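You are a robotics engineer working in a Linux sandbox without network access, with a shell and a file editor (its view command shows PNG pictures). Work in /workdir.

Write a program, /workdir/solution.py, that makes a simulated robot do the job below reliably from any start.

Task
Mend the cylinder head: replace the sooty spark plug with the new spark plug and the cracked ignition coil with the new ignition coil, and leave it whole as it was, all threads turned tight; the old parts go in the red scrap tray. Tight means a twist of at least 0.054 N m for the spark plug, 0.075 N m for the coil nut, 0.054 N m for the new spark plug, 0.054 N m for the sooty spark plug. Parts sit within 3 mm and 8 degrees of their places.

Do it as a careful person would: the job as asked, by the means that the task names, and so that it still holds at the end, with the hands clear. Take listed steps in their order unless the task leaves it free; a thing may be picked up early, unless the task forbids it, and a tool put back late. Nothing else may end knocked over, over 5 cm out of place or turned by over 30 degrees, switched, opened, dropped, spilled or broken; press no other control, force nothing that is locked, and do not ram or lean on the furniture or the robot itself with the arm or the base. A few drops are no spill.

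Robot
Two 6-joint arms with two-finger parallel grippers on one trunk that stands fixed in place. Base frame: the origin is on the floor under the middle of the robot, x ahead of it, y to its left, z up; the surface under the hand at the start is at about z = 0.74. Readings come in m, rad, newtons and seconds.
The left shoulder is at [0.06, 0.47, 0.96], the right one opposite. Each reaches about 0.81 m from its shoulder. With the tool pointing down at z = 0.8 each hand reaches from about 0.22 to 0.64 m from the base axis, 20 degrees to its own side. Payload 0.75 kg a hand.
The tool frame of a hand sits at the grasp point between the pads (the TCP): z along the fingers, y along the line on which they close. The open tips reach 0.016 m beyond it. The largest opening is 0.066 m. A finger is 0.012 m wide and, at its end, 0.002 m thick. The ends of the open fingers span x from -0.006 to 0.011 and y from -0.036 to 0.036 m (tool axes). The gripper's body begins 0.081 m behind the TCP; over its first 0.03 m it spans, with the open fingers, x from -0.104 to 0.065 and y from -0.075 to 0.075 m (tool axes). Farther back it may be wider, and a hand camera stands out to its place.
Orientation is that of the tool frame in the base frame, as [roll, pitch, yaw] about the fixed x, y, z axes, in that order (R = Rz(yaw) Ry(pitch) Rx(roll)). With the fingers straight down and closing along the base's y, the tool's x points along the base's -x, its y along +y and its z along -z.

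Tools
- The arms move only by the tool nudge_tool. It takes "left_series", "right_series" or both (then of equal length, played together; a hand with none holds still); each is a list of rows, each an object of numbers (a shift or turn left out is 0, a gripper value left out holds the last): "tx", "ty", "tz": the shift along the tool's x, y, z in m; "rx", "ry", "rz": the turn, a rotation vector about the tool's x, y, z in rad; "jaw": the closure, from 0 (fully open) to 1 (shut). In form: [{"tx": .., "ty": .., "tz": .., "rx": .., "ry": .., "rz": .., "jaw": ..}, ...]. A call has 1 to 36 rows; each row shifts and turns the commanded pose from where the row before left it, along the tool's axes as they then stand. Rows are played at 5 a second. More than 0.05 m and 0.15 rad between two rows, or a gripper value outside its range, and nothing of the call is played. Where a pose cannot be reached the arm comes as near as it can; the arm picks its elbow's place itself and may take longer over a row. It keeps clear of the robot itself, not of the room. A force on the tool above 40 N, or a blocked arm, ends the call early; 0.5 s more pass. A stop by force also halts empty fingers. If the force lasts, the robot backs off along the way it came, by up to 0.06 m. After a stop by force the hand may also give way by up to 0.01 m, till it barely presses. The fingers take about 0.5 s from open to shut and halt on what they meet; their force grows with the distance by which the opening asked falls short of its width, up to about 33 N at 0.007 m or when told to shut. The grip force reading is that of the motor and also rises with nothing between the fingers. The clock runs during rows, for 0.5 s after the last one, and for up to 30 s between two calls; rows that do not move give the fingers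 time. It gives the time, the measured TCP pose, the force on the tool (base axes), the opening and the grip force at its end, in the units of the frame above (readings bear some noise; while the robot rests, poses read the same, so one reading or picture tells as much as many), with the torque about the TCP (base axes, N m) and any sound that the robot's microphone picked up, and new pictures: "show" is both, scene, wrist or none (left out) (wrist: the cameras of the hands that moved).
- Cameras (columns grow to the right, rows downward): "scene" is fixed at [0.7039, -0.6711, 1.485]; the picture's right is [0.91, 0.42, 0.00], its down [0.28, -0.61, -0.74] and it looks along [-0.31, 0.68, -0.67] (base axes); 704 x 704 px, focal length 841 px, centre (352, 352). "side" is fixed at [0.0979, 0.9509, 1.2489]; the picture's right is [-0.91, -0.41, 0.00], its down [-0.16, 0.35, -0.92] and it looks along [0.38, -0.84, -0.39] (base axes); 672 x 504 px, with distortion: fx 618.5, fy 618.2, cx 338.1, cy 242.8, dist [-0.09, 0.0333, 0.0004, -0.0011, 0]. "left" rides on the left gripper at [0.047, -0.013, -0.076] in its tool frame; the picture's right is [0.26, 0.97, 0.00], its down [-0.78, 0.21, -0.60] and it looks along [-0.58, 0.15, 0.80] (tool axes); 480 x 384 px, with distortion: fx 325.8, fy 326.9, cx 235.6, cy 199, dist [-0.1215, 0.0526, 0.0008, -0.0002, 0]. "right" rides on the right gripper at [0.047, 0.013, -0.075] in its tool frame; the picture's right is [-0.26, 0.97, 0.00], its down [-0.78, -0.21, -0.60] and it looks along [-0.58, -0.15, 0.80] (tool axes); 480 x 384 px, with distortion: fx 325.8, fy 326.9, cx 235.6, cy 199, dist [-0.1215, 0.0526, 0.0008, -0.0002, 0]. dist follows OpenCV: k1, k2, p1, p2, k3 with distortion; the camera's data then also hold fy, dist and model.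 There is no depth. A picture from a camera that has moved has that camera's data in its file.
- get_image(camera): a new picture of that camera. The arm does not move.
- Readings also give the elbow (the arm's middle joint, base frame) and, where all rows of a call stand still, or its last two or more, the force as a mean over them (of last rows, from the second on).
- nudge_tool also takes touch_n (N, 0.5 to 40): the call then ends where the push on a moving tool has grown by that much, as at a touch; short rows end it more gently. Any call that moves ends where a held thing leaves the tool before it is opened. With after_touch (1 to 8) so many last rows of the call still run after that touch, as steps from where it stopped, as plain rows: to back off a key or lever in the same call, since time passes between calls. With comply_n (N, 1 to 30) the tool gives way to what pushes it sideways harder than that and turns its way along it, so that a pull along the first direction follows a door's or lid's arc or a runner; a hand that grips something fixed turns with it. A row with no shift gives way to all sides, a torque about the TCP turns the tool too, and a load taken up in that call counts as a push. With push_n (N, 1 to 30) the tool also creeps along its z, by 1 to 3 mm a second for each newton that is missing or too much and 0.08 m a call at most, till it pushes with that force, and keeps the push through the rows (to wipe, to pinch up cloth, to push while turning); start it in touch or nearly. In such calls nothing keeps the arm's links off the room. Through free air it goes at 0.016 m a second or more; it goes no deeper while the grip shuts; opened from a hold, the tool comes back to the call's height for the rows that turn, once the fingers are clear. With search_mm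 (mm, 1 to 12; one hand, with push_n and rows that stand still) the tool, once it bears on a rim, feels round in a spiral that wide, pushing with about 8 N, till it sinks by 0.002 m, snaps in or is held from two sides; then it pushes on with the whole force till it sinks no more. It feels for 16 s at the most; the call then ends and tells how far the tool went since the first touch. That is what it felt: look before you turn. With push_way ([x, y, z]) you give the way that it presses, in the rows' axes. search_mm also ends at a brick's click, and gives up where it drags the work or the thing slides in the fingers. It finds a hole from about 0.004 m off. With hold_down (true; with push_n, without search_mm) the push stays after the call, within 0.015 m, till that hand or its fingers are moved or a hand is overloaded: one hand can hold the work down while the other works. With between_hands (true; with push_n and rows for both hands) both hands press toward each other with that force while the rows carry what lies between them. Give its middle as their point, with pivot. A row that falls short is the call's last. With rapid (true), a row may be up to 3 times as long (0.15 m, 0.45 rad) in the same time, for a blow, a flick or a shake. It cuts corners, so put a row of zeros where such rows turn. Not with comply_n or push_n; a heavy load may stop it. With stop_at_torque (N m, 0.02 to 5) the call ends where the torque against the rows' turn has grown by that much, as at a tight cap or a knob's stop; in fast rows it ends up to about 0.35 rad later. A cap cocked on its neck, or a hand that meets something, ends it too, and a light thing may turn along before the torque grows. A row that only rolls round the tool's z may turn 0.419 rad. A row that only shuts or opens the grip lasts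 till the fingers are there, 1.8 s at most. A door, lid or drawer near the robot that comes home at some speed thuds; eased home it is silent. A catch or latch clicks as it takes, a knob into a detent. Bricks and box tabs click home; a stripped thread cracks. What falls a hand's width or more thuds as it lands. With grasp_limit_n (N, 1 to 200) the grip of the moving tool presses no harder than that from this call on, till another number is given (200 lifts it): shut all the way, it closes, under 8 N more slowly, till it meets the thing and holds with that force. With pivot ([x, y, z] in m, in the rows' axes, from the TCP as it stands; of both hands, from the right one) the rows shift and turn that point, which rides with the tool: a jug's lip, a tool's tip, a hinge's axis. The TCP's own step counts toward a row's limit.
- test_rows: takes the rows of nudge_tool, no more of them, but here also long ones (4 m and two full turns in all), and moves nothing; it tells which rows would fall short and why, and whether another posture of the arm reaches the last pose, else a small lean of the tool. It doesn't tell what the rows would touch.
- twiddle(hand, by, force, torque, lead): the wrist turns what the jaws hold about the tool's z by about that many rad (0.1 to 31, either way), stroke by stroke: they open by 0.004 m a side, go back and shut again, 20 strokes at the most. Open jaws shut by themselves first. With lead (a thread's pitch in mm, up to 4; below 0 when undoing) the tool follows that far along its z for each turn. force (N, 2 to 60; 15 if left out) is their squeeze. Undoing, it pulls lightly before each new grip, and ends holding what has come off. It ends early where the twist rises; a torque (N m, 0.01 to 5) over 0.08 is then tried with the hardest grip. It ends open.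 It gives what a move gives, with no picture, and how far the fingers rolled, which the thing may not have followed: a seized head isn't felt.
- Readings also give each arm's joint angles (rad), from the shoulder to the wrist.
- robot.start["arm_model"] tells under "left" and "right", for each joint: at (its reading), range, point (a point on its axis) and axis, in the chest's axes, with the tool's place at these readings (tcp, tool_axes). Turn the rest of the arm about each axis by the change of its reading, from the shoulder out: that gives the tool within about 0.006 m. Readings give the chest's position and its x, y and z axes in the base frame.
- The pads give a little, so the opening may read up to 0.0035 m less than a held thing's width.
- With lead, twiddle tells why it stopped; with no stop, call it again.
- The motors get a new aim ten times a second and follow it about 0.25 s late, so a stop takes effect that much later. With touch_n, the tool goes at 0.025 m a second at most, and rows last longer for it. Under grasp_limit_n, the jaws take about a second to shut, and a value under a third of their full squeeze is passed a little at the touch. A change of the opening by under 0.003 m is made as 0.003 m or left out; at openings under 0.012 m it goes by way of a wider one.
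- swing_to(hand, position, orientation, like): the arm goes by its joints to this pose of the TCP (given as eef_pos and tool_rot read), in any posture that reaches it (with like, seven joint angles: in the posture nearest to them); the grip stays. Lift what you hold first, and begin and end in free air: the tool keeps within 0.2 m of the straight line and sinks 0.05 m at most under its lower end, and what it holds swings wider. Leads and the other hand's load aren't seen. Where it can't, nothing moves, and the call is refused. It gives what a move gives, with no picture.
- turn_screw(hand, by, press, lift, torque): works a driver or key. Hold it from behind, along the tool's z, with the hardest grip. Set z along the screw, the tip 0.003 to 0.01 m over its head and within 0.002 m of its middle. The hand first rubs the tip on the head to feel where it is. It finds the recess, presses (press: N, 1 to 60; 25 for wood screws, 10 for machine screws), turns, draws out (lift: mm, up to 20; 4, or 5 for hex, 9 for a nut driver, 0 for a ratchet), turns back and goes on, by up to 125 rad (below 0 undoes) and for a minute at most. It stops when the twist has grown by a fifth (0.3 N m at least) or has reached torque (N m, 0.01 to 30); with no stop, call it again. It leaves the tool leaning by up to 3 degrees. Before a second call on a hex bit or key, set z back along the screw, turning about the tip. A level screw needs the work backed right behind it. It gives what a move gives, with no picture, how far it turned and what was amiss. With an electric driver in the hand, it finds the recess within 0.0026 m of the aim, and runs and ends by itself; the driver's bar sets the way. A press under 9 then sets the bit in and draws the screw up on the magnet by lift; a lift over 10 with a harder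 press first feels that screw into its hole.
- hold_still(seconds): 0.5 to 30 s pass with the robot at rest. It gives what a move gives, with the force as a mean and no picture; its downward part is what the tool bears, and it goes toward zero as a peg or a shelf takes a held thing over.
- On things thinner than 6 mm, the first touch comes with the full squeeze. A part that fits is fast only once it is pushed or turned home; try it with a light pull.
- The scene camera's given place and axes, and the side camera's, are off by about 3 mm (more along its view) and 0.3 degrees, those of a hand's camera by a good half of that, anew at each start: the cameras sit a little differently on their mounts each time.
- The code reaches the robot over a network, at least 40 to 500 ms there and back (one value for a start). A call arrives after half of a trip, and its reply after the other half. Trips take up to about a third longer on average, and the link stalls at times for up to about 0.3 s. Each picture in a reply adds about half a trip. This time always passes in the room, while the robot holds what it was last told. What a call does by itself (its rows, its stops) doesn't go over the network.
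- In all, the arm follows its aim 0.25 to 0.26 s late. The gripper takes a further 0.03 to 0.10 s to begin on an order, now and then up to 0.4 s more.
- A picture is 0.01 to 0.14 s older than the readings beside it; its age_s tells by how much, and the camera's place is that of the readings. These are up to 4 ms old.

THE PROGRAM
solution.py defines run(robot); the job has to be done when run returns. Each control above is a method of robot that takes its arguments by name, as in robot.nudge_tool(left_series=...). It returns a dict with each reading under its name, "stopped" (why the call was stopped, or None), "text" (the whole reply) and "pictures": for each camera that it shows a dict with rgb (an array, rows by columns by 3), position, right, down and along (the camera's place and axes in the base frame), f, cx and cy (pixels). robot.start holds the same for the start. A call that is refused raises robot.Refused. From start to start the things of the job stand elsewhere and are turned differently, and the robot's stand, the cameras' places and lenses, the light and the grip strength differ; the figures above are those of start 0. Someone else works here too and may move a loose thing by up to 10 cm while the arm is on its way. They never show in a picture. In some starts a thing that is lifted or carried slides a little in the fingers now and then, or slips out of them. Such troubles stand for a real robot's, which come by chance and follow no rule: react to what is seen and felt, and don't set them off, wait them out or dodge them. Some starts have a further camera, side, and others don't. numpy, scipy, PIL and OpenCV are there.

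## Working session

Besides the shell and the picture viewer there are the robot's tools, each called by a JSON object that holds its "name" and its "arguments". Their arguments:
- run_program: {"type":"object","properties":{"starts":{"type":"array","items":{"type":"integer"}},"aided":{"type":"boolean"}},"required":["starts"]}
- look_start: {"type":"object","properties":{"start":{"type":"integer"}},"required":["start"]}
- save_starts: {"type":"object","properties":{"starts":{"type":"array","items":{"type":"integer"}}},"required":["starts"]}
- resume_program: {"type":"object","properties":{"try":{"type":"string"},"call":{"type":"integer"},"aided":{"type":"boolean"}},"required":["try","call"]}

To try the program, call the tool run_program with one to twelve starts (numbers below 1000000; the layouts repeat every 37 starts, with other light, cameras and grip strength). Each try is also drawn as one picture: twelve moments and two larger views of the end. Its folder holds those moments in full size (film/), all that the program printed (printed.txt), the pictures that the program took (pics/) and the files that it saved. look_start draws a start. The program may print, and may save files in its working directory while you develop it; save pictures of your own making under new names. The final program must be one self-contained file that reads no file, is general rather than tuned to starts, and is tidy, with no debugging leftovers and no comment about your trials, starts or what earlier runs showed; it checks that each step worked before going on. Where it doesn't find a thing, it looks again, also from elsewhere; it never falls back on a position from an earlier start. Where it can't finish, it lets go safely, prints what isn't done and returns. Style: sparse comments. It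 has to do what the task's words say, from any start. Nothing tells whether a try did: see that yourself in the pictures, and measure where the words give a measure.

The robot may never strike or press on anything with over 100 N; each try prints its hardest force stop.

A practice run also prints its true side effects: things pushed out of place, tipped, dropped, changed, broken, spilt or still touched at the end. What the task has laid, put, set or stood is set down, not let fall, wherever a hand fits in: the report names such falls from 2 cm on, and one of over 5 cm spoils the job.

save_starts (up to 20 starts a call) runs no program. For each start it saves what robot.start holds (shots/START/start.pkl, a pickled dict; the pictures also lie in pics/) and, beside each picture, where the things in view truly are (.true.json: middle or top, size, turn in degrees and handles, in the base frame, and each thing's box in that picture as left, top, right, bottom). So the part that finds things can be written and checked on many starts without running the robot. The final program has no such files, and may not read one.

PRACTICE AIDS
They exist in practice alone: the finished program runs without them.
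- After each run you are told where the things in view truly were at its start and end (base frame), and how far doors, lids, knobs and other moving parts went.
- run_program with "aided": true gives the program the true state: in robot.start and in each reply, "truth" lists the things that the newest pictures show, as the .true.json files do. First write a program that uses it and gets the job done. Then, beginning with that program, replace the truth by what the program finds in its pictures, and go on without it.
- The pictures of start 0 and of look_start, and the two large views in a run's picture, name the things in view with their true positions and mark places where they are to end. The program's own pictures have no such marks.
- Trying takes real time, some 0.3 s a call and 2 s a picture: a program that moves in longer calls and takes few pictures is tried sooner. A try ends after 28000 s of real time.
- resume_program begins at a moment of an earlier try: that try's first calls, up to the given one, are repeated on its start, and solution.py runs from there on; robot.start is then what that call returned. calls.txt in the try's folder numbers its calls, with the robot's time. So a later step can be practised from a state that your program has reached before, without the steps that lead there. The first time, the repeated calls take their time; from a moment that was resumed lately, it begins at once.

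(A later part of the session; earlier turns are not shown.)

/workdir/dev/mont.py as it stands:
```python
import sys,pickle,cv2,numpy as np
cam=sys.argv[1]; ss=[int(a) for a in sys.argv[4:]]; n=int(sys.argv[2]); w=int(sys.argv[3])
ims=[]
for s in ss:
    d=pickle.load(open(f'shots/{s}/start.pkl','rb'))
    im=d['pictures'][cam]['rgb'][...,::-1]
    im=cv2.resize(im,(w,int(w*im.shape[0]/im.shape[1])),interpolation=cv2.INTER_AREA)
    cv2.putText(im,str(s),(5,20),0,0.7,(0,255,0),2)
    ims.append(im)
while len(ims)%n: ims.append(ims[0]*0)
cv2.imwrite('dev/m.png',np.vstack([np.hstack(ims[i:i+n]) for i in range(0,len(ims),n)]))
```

View /workdir/dev/m.png

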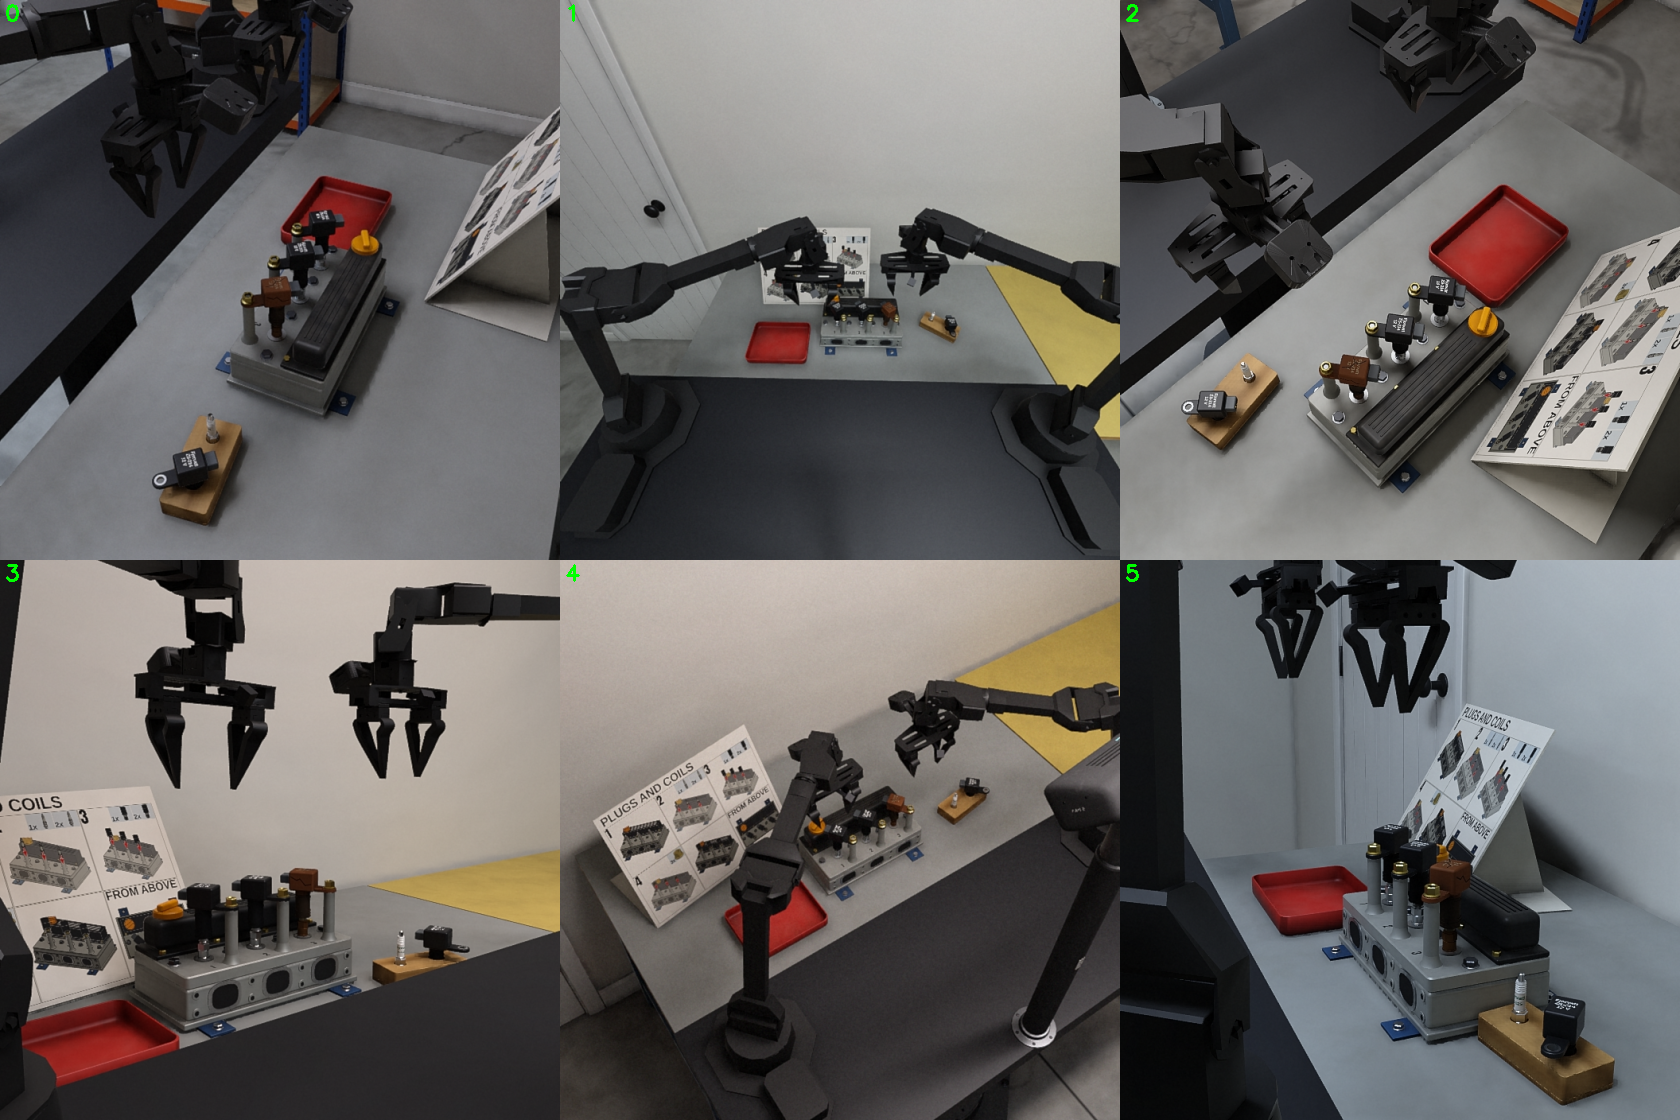

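```bash
cd /workdir; cat > dev/zoom.py <<'E'
import sys,pickle,cv2,numpy as np,json
def crop(s,cam,name,half,out=500):
    d=pickle.load(open(f'shots/{s}/start.pkl','rb'))
    im=d['pictures'][cam]['rgb'][...,::-1]
    for t in json.load(open(f'shots/{s}/pics/000_{cam}.true.json'))['things']:
        if t['name']==name and 'box' in t:
            b=t['box'];cx=(b[0]+b[2])/2;cy=(b[1]+b[3])/2
            k=out/(2*half)
            M=np.array([[k,0,out/2-k*cx],[0,k,out/2-k*cy]])
            o=cv2.warpAffine(im,M,(out,out),flags=cv2.INTER_CUBIC)
            return (255*(o/255.)**0.7).astype(np.uint8)
    return np.zeros((out,out,3),np.uint8)
a=[crop(3,'scene','cracked ignition coil',70),crop(5,'scene','cracked ignition coil',80),crop(2,'scene','cracked ignition coil',60)]
b=[crop(3,'scene','spares block',70),crop(5,'scene','spares block',90),crop(2,'scene','spares block',70)]
cv2.imwrite('dev/m.png',np.vstack([np.hstack(a),np.hstack(b)]))
E
python3 dev/zoom.py
```

```text
(no output)
```

View /workdir/dev/m.png

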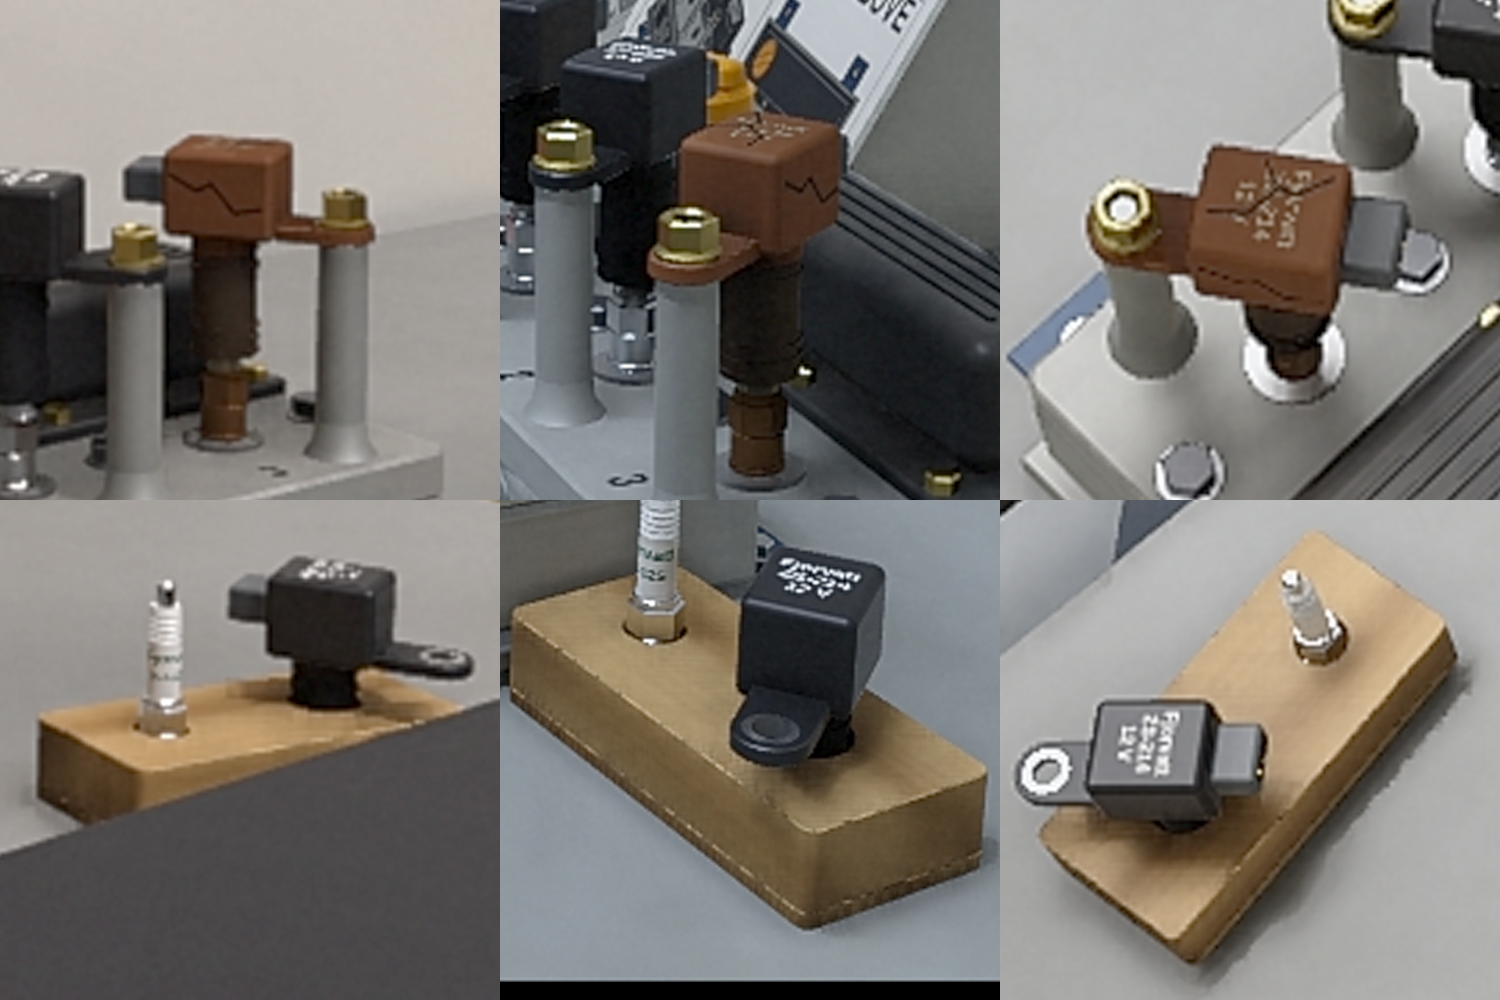

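```bash
cd /workdir; python3 dev/mont.py right 4 420 0 1 2 3 4 5 6 7 8 9 10 11
```

```text
(no output)
```

View /workdir/dev/m.png

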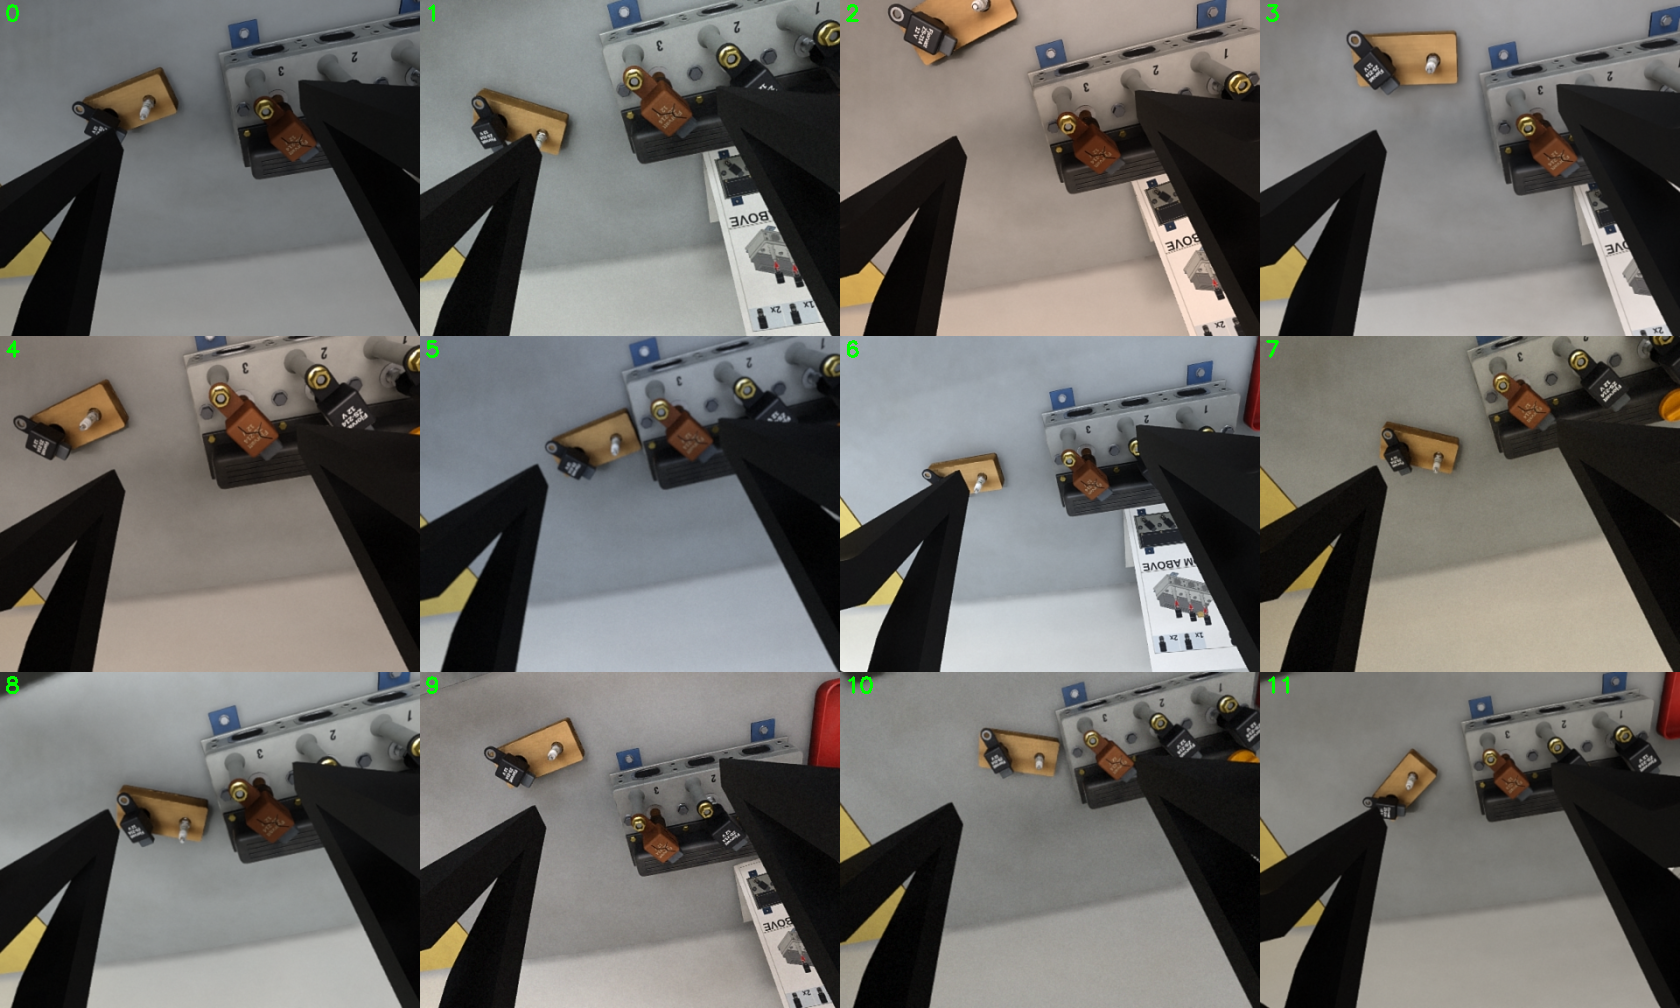

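```bash
cd /workdir; cat > solution.py <<'E'
import numpy as np, pickle, os
from scipy.spatial.transform import Rotation as Rot
LOG=[]
def pose(r,h):
    return np.array(r[h+'_eef_pos']),Rot.from_euler('xyz',r[h+'_tool_rot']).as_matrix()
def run(robot):
    print(os.getcwd(), [a for a in dir(robot) if not a.startswith('_')])
    st={'r':robot.start}
    def nudge(rows,**k):
        r=robot.nudge_tool(right_series=rows,**k); st['r']=r; LOG.append(r)
        print(r['time_s'],r['right_eef_pos'],r['right_tool_rot'],r['right_wrist_force'],r['right_ft_torque'],r['right_finger_gap'],r['stopped'])
        return r
    def go(p,R,**k):
        p0,R0=pose(st['r'],'right')
        rv=Rot.from_matrix(R0.T@R).as_rotvec(); d=np.array(p)-p0
        n=int(max(1,np.ceil(np.linalg.norm(d)/0.03),np.ceil(np.linalg.norm(rv)/0.12)))
        rows=[];Rc=R0
        for i in range(n):
            t=Rc.T@d/n
            rows.append(dict(tx=t[0],ty=t[1],tz=t[2],rx=rv[0]/n,ry=rv[1]/n,rz=rv[2]/n))
            Rc=Rc@Rot.from_rotvec(rv/n).as_matrix()
        return nudge(rows,**k)
    r=nudge([{}]); print(r['text']); print({k:type(v) for k,v in r.items()})
    nudge([{}]*3)
    for ax in ('tx','ty','tz'):
        for s in (1,1,1,1,1,1,-1,-1,-1,-1,-1,-1):
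            print(ax,s,end=' '); nudge([{ax:0.001*s}])
    for s in (1,1,1,-1,-1,-1):
        print('rx',s,end=' '); nudge([{'rx':0.01*s}])
    for s in (1,1,1,-1,-1,-1):
        print('ry',s,end=' '); nudge([{'ry':0.01*s}])
    D=np.diag([-1.,1,-1])
    Rz=lambda a:Rot.from_euler('z',a,degrees=True).as_matrix()
    for p,a in [((0.40,-0.11,1.0),0),((0.40,-0.11,0.95),0),((0.402,-0.109,0.93),0),((0.402,-0.109,0.93),35),((0.402,-0.109,0.93),90),((0.402,-0.109,0.93),-55),((0.402,-0.109,0.93),-90),((0.44,-0.09,0.96),-55),((0.44,-0.09,0.96),0),((0.44,-0.09,0.96),35),((0.43,-0.27,0.95),0),((0.43,-0.27,0.87),0)]:
        print('go',p,a); go(p,Rz(a)@D); r=go(p,Rz(a)@D,show='wrist')
    print(r['text'])
    pickle.dump(LOG,open('log.pkl','wb'))
E
```

```text
(no output)
```

{"name": "run_program", "arguments": {"starts": [0], "aided": true}}

```text
start 0: the program ran to its end; ended at 95 s after 74 calls; force stops 0; side effects: none; picture: runs/003_start0/film.png
truly, at the start (base frame, m): cylinder head middle [0.455, -0.005, 0.814], turned -90.0 degrees; spark plug middle [0.433, 0.077, 0.834], turned -90.0 degrees; ignition coil middle [0.428, 0.074, 0.871], turned -90.0 degrees; coil nut middle [0.402, 0.055, 0.886], turned -90.0 degrees; spark plug middle [0.433, -0.005, 0.834], turned -90.0 degrees; ignition coil middle [0.428, -0.008, 0.871], turned -90.0 degrees; coil nut middle [0.402, -0.027, 0.886], turned -90.0 degrees; new spark plug middle [0.418, -0.25, 0.781], turned -82.0 degrees; new ignition coil middle [0.422, -0.317, 0.778], turned -82.0 degrees; coil nut middle [0.402, -0.109, 0.886], turned -90.0 degrees; sooty spark plug middle [0.433, -0.087, 0.834], turned -90.0 degrees; cracked ignition coil middle [0.428, -0.09, 0.871],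 turned -90.0 degrees; red scrap tray top [0.39, 0.275, 0.744], turned -90.0 degrees; red scrap tray middle [0.39, 0.275, 0.755], turned -90.0 degrees; spares block middle [0.423, -0.286, 0.754], turned -82.0 degrees
truly, at the end (base frame, m): cylinder head middle [0.455, -0.005, 0.814], turned -90.0 degrees; spark plug middle [0.433, 0.077, 0.834], turned -90.0 degrees; ignition coil middle [0.428, 0.074, 0.871], turned -90.0 degrees; coil nut middle [0.402, 0.055, 0.886], turned -90.0 degrees; spark plug middle [0.433, -0.005, 0.834], turned -90.0 degrees; ignition coil middle [0.428, -0.008, 0.871], turned -90.0 degrees; coil nut middle [0.402, -0.027, 0.886], turned -90.0 degrees; new spark plug middle [0.418, -0.25, 0.781], turned -82.0 degrees; new ignition coil middle [0.422, -0.317, 0.778], turned -82.0 degrees; coil nut middle [0.402, -0.109, 0.886], turned -90.0 degrees; sooty spark plug middle [0.433, -0.087, 0.834], turned -90.0 degrees; cracked ignition coil middle [0.428, -0.09, 0.871], turned -90.0 degrees; red scrap tray top [0.39, 0.275, 0.744], turned -90.0 degrees; spares block middle [0.423, -0.286, 0.754], turned -82.0 degrees; red scrap tray middle [0.39, 0.275, 0.755], turned -90.0 degrees
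035, -0.1091, 0.93] [-3.141, -0.002, -1.571] [-1.2, -0.6, 0.0] [-0.02, 0.06, -0.02] 0.0661 None
go (0.402, -0.109, 0.93) -55
73.6 [0.4016, -0.1081, 0.9262] [-3.142, 0.002, 2.185] [2.7, 2.6, 0.0] [-0.05, 0.06, 0.0] 0.0661 None
74.8 [0.4, -0.1085, 0.926] [-3.135, -0.002, 2.185] [0.6, 0.4, -1.3] [0.11, -0.07, 0.01] 0.0661 None
go (0.402, -0.109, 0.93) -90
77.1 [0.4016, -0.11, 0.929] [-3.135, 0.002, 1.576] [-0.1, 0.2, -1.1] [0.08, -0.05, 0.01] 0.0661 None
78.2 [0.4027, -0.1103, 0.9299] [-3.14, 0.005, 1.566] [-0.8, -0.5, -1.5] [0.05, -0.04, 0.0] 0.0661 None
go (0.44, -0.09, 0.96) -55
80.4 [0.4394, -0.0894, 0.9714] [3.114, -0.003, 2.178] [-4.1, -3.5, -1.0] [0.05, -0.08, 0.0] 0.0661 None
81.4 [0.4404, -0.0896, 0.9613] [3.141, 0.0, 2.18] [-4.6, -4.0, -1.8] [0.06, -0.06, -0.04] 0.0661 None
go (0.44, -0.09, 0.96) 0
84.3 [0.4417, -0.0895, 0.9593] [3.138, 0.0, 3.14] [2.5, 1.8, 1.2] [-0.02, 0.01, 0.03] 0.0661 None
85.3 [0.4408, -0.0899, 0.9579] [-3.138, 0.0, -3.14] [3.5, 2.4, 0.5] [0.02, 0.01, -0.03] 0.0661 None
go (0.44, -0.09, 0.96) 35
87.6 [0.4386, -0.0904, 0.9543] [3.141, -0.012, -2.534] [4.1, 4.1, 0.4] [-0.07, 0.04, 0.06] 0.0661 None
88.6 [0.4394, -0.0912, 0.9574] [-3.136, -0.01, -2.529] [-0.3, -2.3, -1.7] [0.07, -0.02, -0.03] 0.0661 None
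go (0.43, -0.27, 0.95) 0
90.9 [0.4299, -0.2679, 0.9521] [3.126, 0.003, -3.135] [3.6, 0.7, -0.6] [-0.01, 0.05, -0.04] 0.0661 None
92.0 [0.4301, -0.2695, 0.9521] [3.131, 0.005, -3.142] [2.2, 2.4, -1.0] [0.0, 0.05, -0.02] 0.0661 None
go (0.43, -0.27, 0.87) 0
93.6 [0.4314, -0.27, 0.8787] [3.135, 0.017, 3.142] [0.7, 0.0, 1.0] [-0.01, 0.08, -0.01] 0.0661 None
94.7 [0.4285, -0.2713, 0.8673] [-3.134, -0.007, -3.142] [-2.3, -0.3, 0.6] [0.03, -0.05, 0.0] 0.0661 None
time_s: 94.7
left_eef_pos: [0.3162, 0.1574, 1.0533]
left_tool_rot: [3.124, -0.005, 3.138]
left_wrist_force: [0.5, 0.6, 0.7]
left_ft_torque: [0.02, 0.0, 0.02]
left_finger_gap: 0.0661
left_gripper_force: 0.0
left_joint angles: [0.887, 0.164, 0.0, 1.384, -0.007, 1.609, 0.883]
left_elbow: [0.1282, 0.3861, 1.246]
right_eef_pos: [0.4285, -0.2713, 0.8673]
right_tool_rot: [-3.134, -0.007, -3.142]
right_wrist_force: [-2.3, -0.3, 0.6]
right_ft_torque: [0.03, -0.05, 0.0]
right_finger_gap: 0.0661
right_gripper_force: 0.0
right_joint angles: [0.496, 0.365, 0.0, 1.738, -0.003, 1.049, 0.496]
right_elbow: [0.203, -0.393, 1.219]
right joints allow a turn about the tool's z of: [2.443, -3.491]
chest position: [-0.0, 0.0001, 0.9599]
chest axes: [[1.0, 0.0, 0.0], [0.0, 1.0, 0.0], [0.0, 0.0, 1.0]]
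```

```bash
cd /workdir; ls runs/003_start0 runs/003_start0/pics | head -60; head -100 runs/003_start0/printed.txt | cut -c1-900; head -5 runs/003_start0/calls.txt
```

```text
runs/003_start0:
calls.txt
film
film.png
log.pkl
pics
printed.txt
solution.py

runs/003_start0/pics:
000_left.json
000_left.png
000_right.json
000_right.png
000_scene.json
000_scene.png
000_side.json
000_side.png
062_right.json
062_right.png
064_right.json
064_right.png
067_right.json
067_right.png
069_right.json
069_right.png
072_right.json
072_right.png
075_right.json
075_right.png
077_right.json
077_right.png
080_right.json
080_right.png
082_right.json
082_right.png
085_right.json
085_right.png
087_right.json
087_right.png
090_right.json
090_right.png
/workdir/runs/003_start0 ['Refused', 'start']
1.1 [0.3202, -0.1477, 1.0531] [-3.133, -0.012, -3.137] [0.9, 0.4, 0.1] [-0.05, -0.01, 0.0] 0.0661 None
time_s: 1.1
left_eef_pos: [0.3166, 0.1576, 1.0532]
left_tool_rot: [3.126, -0.007, 3.14]
left_wrist_force: [-0.3, 0.6, -0.3]
left_mean force: [-0.32, 0.64, -0.8]
left_ft_torque: [-0.04, 0.0, 0.0]
left_finger_gap: 0.0661
left_gripper_force: 0.1
left_joint angles: [0.885, 0.164, 0.0, 1.386, -0.003, 1.609, 0.881]
left_elbow: [0.1279, 0.387, 1.2458]
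right_eef_pos: [0.3202, -0.1477, 1.0531]
right_tool_rot: [-3.133, -0.012, -3.137]
right_wrist_force: [0.9, 0.4, 0.1]
right_mean force: [1.13, 1.06, 0.41]
right_ft_torque: [-0.05, -0.01, 0.0]
right_finger_gap: 0.0661
right_gripper_force: 0.1
right_joint angles: [0.89, 0.197, 0.0, 1.339, 0.003, 1.621, 0.885]
right_elbow: [0.134, -0.3789, 1.2421]
right joints allow a turn about the tool's z of: [2.094, -3.84]
chest position: [-0.0, 0.0001, 0.9599]
chest axes: [[1.0, 0.0, 0.0], [0.0, 1.0, 0.0], [0.0, 0.0, 1.0]]
{'stopped': <class 'NoneType'>, 'text': <class 'str'>, 'time_s': <class 'float'>, 'left_eef_pos': <class 'list'>, 'left_tool_rot': <class 'list'>, 'left_wrist_force': <class 'list'>, 'left_mean force': <class 'list'>, 'left_ft_torque': <class 'list'>, 'left_finger_gap': <class 'float'>, 'left_gripper_force': <class 'float'>, 'left_joint angles': <class 'list'>, 'left_elbow': <class 'list'>, 'right_eef_pos': <class 'list'>, 'right_tool_rot': <class 'list'>, 'right_wrist_force': <class 'list'>, 'right_mean force': <class 'list'>, 'right_ft_torque': <class 'list'>, 'right_finger_gap': <class 'float'>, 'right_gripper_force': <class 'float'>, 'right_joint angles': <class 'list'>, 'right_elbow': <class 'list'>, "right joints allow a turn about the tool's z of": <class 'list'>, 'chest position': <class 'list'>, 'chest axes': <class 'list'>, 'truth': <class 'list'>, 'pictures': <class 'dict'>}
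2.5 [0.3201, -0.1478, 1.053] [-3.133, -0.012, -3.137] [0.0, 1.3, 0.6] [-0.02, -0.01, 0.02] 0.0661 None
tx 1 3.5 [0.3201, -0.1478, 1.0529] [-3.133, -0.012, -3.137] [0.7, 0.2, -0.5] [0.02, 0.04, -0.01] 0.0661 None
tx 1 4.6 [0.3199, -0.1477, 1.0529] [-3.131, -0.012, -3.137] [1.3, 2.0, 0.5] [-0.09, 0.02, 0.04] 0.0661 None
tx 1 5.7 [0.319, -0.1476, 1.0519] [-3.131, -0.014, -3.136] [1.8, 2.3, 0.3] [-0.04, 0.07, 0.02] 0.0661 None
tx 1 6.7 [0.3175, -0.147, 1.0515] [-3.129, -0.014, -3.136] [1.5, 0.9, 1.3] [-0.05, 0.04, 0.03] 0.0661 None
tx 1 7.7 [0.3169, -0.1466, 1.0515] [-3.129, -0.014, -3.136] [1.8, 2.5, 1.2] [-0.02, 0.02, 0.02] 0.0661 None
tx 1 8.8 [0.3159, -0.1472, 1.0499] [-3.126, -0.017, -3.136] [2.9, 3.3, 0.4] [-0.05, 0.09, -0.02] 0.0661 None
tx -1 9.8 [0.3154, -0.1469, 1.0499] [-3.126, -0.017, -3.136] [0.4, 0.2, 0.3] [0.0, -0.02, 0.0] 0.0661 None
tx -1 10.9 [0.3156, -0.147, 1.0501] [-3.126, -0.017, -3.136] [1.2, 2.4, -1.6] [0.06, -0.03, -0.03] 0.0661 None
tx -1 11.9 [0.316, -0.1472, 1.0502] [-3.126, -0.017, -3.136] [-0.1, 1.3, 0.5] [-0.02, 0.02, 0.0] 0.0661 None
tx -1 13.0 [0.3169, -0.1477, 1.0504] [-3.126, -0.017, -3.136] [-0.7, -0.2, -1.0] [0.02, 0.0, 0.0] 0.0661 None
tx -1 14.0 [0.317, -0.1477, 1.0506] [-3.126, -0.015, -3.136] [-0.3, -1.1, -1.1] [0.01, -0.01, 0.0] 0.0661 None
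tx -1 15.0 [0.3186, -0.1481, 1.0516] [-3.129, -0.016, -3.136] [-1.8, -2.7, -2.3] [0.04, -0.05, 0.0] 0.0661 None
ty 1 16.1 [0.3187, -0.1479, 1.052] [-3.129, -0.014, -3.136] [-1.4, -2.7, -0.8] [0.02, 0.0, -0.01] 0.0661 None
ty 1 17.2 [0.3194, -0.1471, 1.0533] [-3.133, -0.01, -3.136] [-2.4, -3.8, -2.7] [0.05, -0.03, 0.01] 0.0661 None
ty 1 18.2 [0.3197, -0.1467, 1.0537] [-3.135, -0.01, -3.136] [-2.1, -2.4, -1.5] [0.01, -0.04, 0.0] 0.0661 None
ty 1 19.3 [0.3196, -0.1456, 1.054] [-3.135, -0.01, -3.136] [-1.9, -2.7, -2.2] [0.03, -0.05, -0.02] 0.0661 None
ty 1 20.4 [0.3197, -0.1454, 1.0536] [-3.133, -0.01, -3.136] [-1.6, -2.3, -2.0] [0.07, -0.01, -0.02] 0.0661 None
ty 1 21.4 [0.3198, -0.1443, 1.0542] [-3.135, -0.01, -3.136] [-2.1, -2.5, -1.2] [0.04, -0.04, 0.01] 0.0661 None
ty -1 22.5 [0.3198, -0.1442, 1.0543] [-3.135, -0.01, -3.136] [-1.8, -2.3, -0.7] [0.0, 0.0, -0.02] 0.0661 None
ty -1 23.6 [0.3198, -0.1441, 1.0543] [-3.135, -0.01, -3.136] [1.2, 1.3, 1.2] [-0.02, 0.05, 0.03] 0.0661 None
ty -1 24.7 [0.3198, -0.1442, 1.0542] [-3.135, -0.01, -3.136] [1.1, 0.9, 0.2] [-0.03, -0.01, 0.01] 0.0661 None
ty -1 25.7 [0.3198, -0.1442, 1.054] [-3.135, -0.01, -3.136] [0.7, 1.7, 1.1] [-0.04, 0.04, 0.0] 0.0661 None
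ty -1 26.7 [0.3204, -0.1448, 1.0538] [-3.133, -0.01, -3.136] [0.5, 0.9, 1.5] [0.04, 0.02, 0.01] 0.0661 None
ty -1 27.8 [0.3202, -0.1455, 1.0528] [-3.131, -0.014, -3.136] [2.1, 1.6, 1.7] [-0.03, 0.01, 0.02] 0.0661 None
tz 1 28.9 [0.3208, -0.146, 1.0516] [-3.131, -0.014, -3.136] [1.6, 2.2, 2.0] [-0.07, 0.08, -0.02] 0.0661 None
tz 1 29.9 [0.3203, -0.1463, 1.0502] [-3.129, -0.016, -3.136] [2.3, 3.0, 0.9] [-0.04, 0.05, -0.04] 0.0661 None
tz 1 31.0 [0.3202, -0.1468, 1.0488] [-3.128, -0.016, -3.136] [1.7, 2.4, 1.4] [-0.05, 0.06, 0.01] 0.0661 None
tz 1 32.0 [0.3202, -0.1469, 1.0477] [-3.128, -0.016, -3.136] [2.7, 3.1, 0.5] [-0.04, 0.04, -0.01] 0.0661 None
tz 1 33.1 [0.3204, -0.1467, 1.0473] [-3.13, -0.016, -3.136] [2.1, 2.6, 1.6] [-0.07, 0.02, 0.02] 0.0661 None
tz 1 34.1 [0.3202, -0.1467, 1.0461] [-3.128, -0.016, -3.136] [1.2, 1.9, 1.4] [-0.08, 0.05, 0.0] 0.0661 None
tz -1 35.2 [0.3203, -0.1466, 1.046] [-3.13, -0.015, -3.136] [1.6, 2.1, 0.5] [-0.02, 0.04, -0.02] 0.0661 None
tz -1 36.3 [0.3202, -0.1467, 1.046] [-3.13, -0.015, -3.136] [0.8, 2.2, -1.0] [0.01, -0.07, -0.04] 0.0661 None
tz -1 37.4 [0.32, -0.1471, 1.0462] [-3.127, -0.016, -3.136] [0.1, 0.1, -0.5] [0.05, -0.04, 0.0] 0.0661 None
tz -1 38.4 [0.3195, -0.1477, 1.0466] [-3.124, -0.018, -3.138] [0.3, 0.4, -1.9] [0.04, -0.06, -0.01] 0.0661 None
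tz -1 39.5 [0.3195, -0.1481, 1.0475] [-3.124, -0.019, -3.138] [0.1, -1.4, -1.1] [0.09, -0.04, 0.0] 0.0661 None
tz -1 40.5 [0.3195, -0.1482, 1.0483] [-3.124, -0.019, -3.138] [-0.9, -0.7, -1.9] [0.07, -0.06, -0.05] 0.0661 None
rx 1 41.5 [0.3198, -0.1482, 1.0501] [-3.124, -0.017, -3.138] [-1.6, -2.2, -2.6] [0.12, -0.02, 0.01] 0.0661 None
rx 1 42.6 [0.3198, -0.1501, 1.0522] [-3.115, -0.017, -3.138] [-1.7, -1.9, -1.3] [0.04, -0.05, -0.02] 0.0661 None
rx 1 43.7 [0.3197, -0.1506, 1.0541] [-3.107, -0.012, -3.138] [-1.8, -2.9, -1.2] [0.05, -0.05, -0.01] 0.0661 None
rx -1 44.8 [0.3198, -0.1501, 1.0545] [-3.107, -0.012, -3.136] [-2.5, -3.2, -1.0] [-0.02, 0.03, -0.01] 0.0661 None
rx -1 45.8 [0.32, -0.1473, 1.0537] [-3.119, -0.01, -3.136] [1.4, 1.6, 1.0] [-0.06, 0.03, 0.02] 0.0661 None
rx -1 46.9 [0.3208, -0.1471, 1.0527] [-3.124, -0.014, -3.136] [2.7, 1.9, 1.3] [-0.08, 0.01, 0.0] 0.0661 None
ry 1 48.1 [0.3206, -0.1467, 1.0512] [-3.131, -0.019, -3.136] [0.7, 1.2, -0.1] [0.0, -0.06, 0.02] 0.0661 None
ry 1 49.2 [0.3194, -0.1489, 1.0513] [-3.128, -0.035, -3.138] [-1.0, -1.5, -2.4] [0.08, -0.1, -0.04] 0.0661 None
ry 1 50.4 [0.3193, -0.1487, 1.0515] [-3.133, -0.04, -3.138] [-0.2, 0.4, -0.5] [0.07, -0.09, 0.01] 0.0661 None
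ry -1 51.4 [0.319, -0.1494, 1.0518] [-3.129, -0.04, -3.138] [-1.4, -1.8, -1.8] [0.0, 0.04, 0.03] 0.0661 None
ry -1 52.5 [0.3202, -0.1482, 1.0519] [-3.133, -0.031, -3.136] [0.6, 0.8, 0.3] [-0.03, 0.05, 0.01] 0.0661 None
ry -1 53.6 [0.3206, -0.1473, 1.052] [-3.128, -0.017, -3.136] [1.0, 1.2, 1.3] [-0.06, 0.09, 0.04] 0.0661 None
go (0.4, -0.11, 1.0) 0
55.2 [0.3958, -0.113, 1.0019] [3.14, 0.0, 3.14] [-2.8, -3.1, -1.9] [-0.08, 0.06, -0.01] 0.0661 None
56.3 [0.4016, -0.1077, 1.0006] [3.133, 0.005, -3.141] [-2.9, -3.4, -1.6] [0.02, -0.07, -0.01] 0.0661 None
go (0.4, -0.11, 0.95) 0
57.7 [0.4025, -0.1087, 0.9568] [3.138, 0.005, 3.141] [0.4, 1.4, 1.7] [-0.04, 0.01, 0.0] 0.0661 None
58.8 [0.401, -0.1102, 0.9487] [-3.14, 0.002, 3.141] [-0.1, -0.7, 0.4] [0.02, 0.0, 0.03] 0.0661 None
go (0.402, -0.109, 0.93) 0
60.0 [0.4014, -0.11, 0.9302] [-3.138, -0.002, -3.14] [-0.5, 0.4, 1.9] [-0.05, 0.06, 0.0] 0.0661 None
61.1 [0.4021, -0.1091, 0.9285] [3.14, 0.004, -3.14] [0.7, 0.3, 1.3] [-0.05, 0.04, 0.03] 0.0661 None
go (0.402, -0.109, 0.93) 35
63.4 [0.4004, -0.1095, 0.926] [3.14, -0.009, -2.536] [-1.0, -1.7, -0.8] [0.01, -0.03, 0.0] 0.0661 None
64.5 [0.4011, -0.1089, 0.9274] [3.14, -0.008, -2.529] [-2.3, -2.8, -1.0] [0.07, -0.05, -0.03] 0.0661 None
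go (0.402, -0.109, 0.93) 90
67.1 [0.4034, -0.1091, 0.9299] [3.14, -0.003, -1.574] [-1.9, -1.4, 0.2] [-0.02, 0.0, 0.02] 0.0661 None
68.2 [0.4035, -0.1091, 0.93] [-3.141, -0.002, -1.571] [-1.2, -0.6, 0.0] [-0.02, 0.06, -0.02] 0.0661 None
go (0.402, -0.109, 0.93) -55
73.6 [0.4016, -0.1081, 0.9262] [-3.142, 0.002, 2.185] [2.7, 2.6, 0.0] [-0.05, 0.06, 0.0] 0.0661 None
74.8 [0.4, -0.1085, 0.926] [-3.135, -0.002, 2.185] [0.6, 0.4, -1.3] [0.11, -0.07, 0.01] 0.0661 None
go (0.402, -0.109, 0.93) -90
77.1 [0.4016, -0.11, 0.929] [-3.135, 0.002, 1.576] [-0.1, 0.2, -1.1] [0.08, -0.05, 0.01] 0.0661 None
78.2 [0.4027, -0.1103, 0.9299] [-3.14, 0.005, 1.566] [-0.8, -0.5, -1.5] [0.05, -0.04, 0.0] 0.0661 None
go (0.44, -0.09, 0.96) -55
80.4 [0.4394, -0.0894, 0.9714] [3.114, -0.003, 2.178] [-4.1, -3.5, -1.0] [0.05, -0.08, 0.0] 0.0661 None
81.4 [0.4404, -0.0896, 0.9613] [3.141, 0.0, 2.18] [-4.6, -4.0, -1.8] [0.06, -0.06, -0.04] 0.0661 None
go (0.44, -0.09, 0.96) 0
84.3 [0.4417, -0.0895, 0.9593] [3.138, 0.0, 3.14] [2.5, 1.8, 1.2] [-0.02, 0.01, 0.03] 0.0661 None
1 1.1 s nudge_tool
2 2.5 s nudge_tool
3 3.5 s nudge_tool
4 4.6 s nudge_tool
5 5.7 s nudge_tool
```

```bash
cd /workdir; cat > dev/util.py <<'E'
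import numpy as np,cv2,pickle
from scipy.spatial.transform import Rotation as Rot
def camR(p): return np.array([p['right'],p['down'],p['along']])
def proj(p,X,R=None,t=None):
    X=np.atleast_2d(np.array(X,float))
    R=camR(p) if R is None else R; t=np.array(p['position']) if t is None else t
    c=(X-t)@R.T; x=c[:,0]/c[:,2];y=c[:,1]/c[:,2]
    if 'dist' in p:
        k1,k2,p1,p2,k3=p['dist'];r=x*x+y*y;g=1+k1*r+k2*r*r+k3*r**3
        x,y=x*g+2*p1*x*y+p2*(r+2*x*x),y*g+p1*(r+2*y*y)+2*p2*x*y
    return np.c_[p['f']*x+p['cx'],p.get('fy',p['f'])*y+p['cy']]
def mont(ims,n,name='dev/m.png'):
    ims=list(ims)
    while len(ims)%n: ims.append(ims[0]*0)
    cv2.imwrite(name,np.vstack([np.hstack(ims[i:i+n]) for i in range(0,len(ims),n)]))
E
cat > dev/v1.py <<'E'
from util import *
L=pickle.load(open('runs/003_start0/log.pkl','rb'))
ims=[]
for r in L:
    if 'right' in r['pictures']:
        p=r['pictures']['right'];im=p['rgb'][...,::-1].copy()
        for X in [(0.402,-0.109,0.891),(0.402,-0.027,0.891),(0.433,-0.087,0.904),(0.418,-0.25,0.817)]:
            u=proj(p,X)[0]
            if abs(u).max()<1000: cv2.circle(im,(int(u[0]),int(u[1])),3,(0,255,0),-1)
        ims.append(im)
mont(ims,4)
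print(r['truth'][0])
E
PYTHONPATH=dev python3 dev/v1.py
```

```text
Traceback (most recent call last):
  File "/workdir/dev/v1.py", line 1, in <module>
    from util import *
  File "/workdir/dev/util.py", line 1, in <module>
    import numpy as np,cv2,pickle
ModuleNotFoundError: No module named 'cv2'
```

View /workdir/dev/m.png

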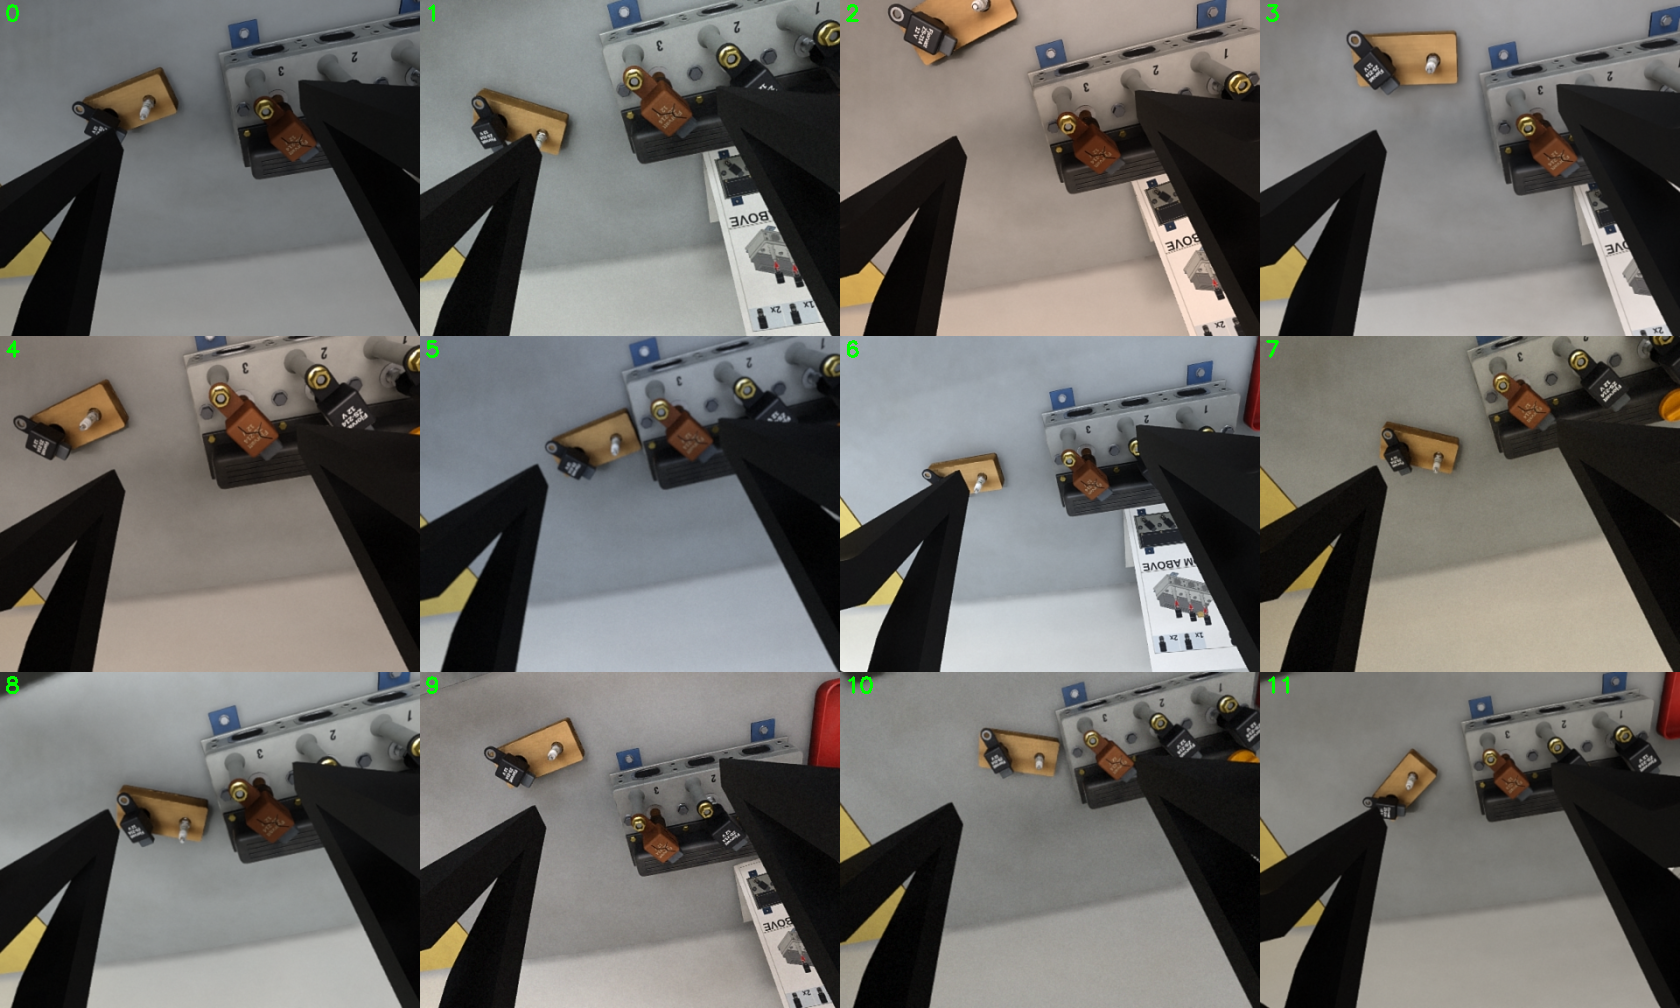

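```bash
cd /workdir; python3 dev/v1.py
```

```text
{'name': 'cylinder head', 'centre': [0.455, -0.005, 0.814], 'size': [0.284, 0.204, 0.148], 'yaw': -90.0, 'tilt': 0, 'foot_top_z': [0.74, 0.888]}
```

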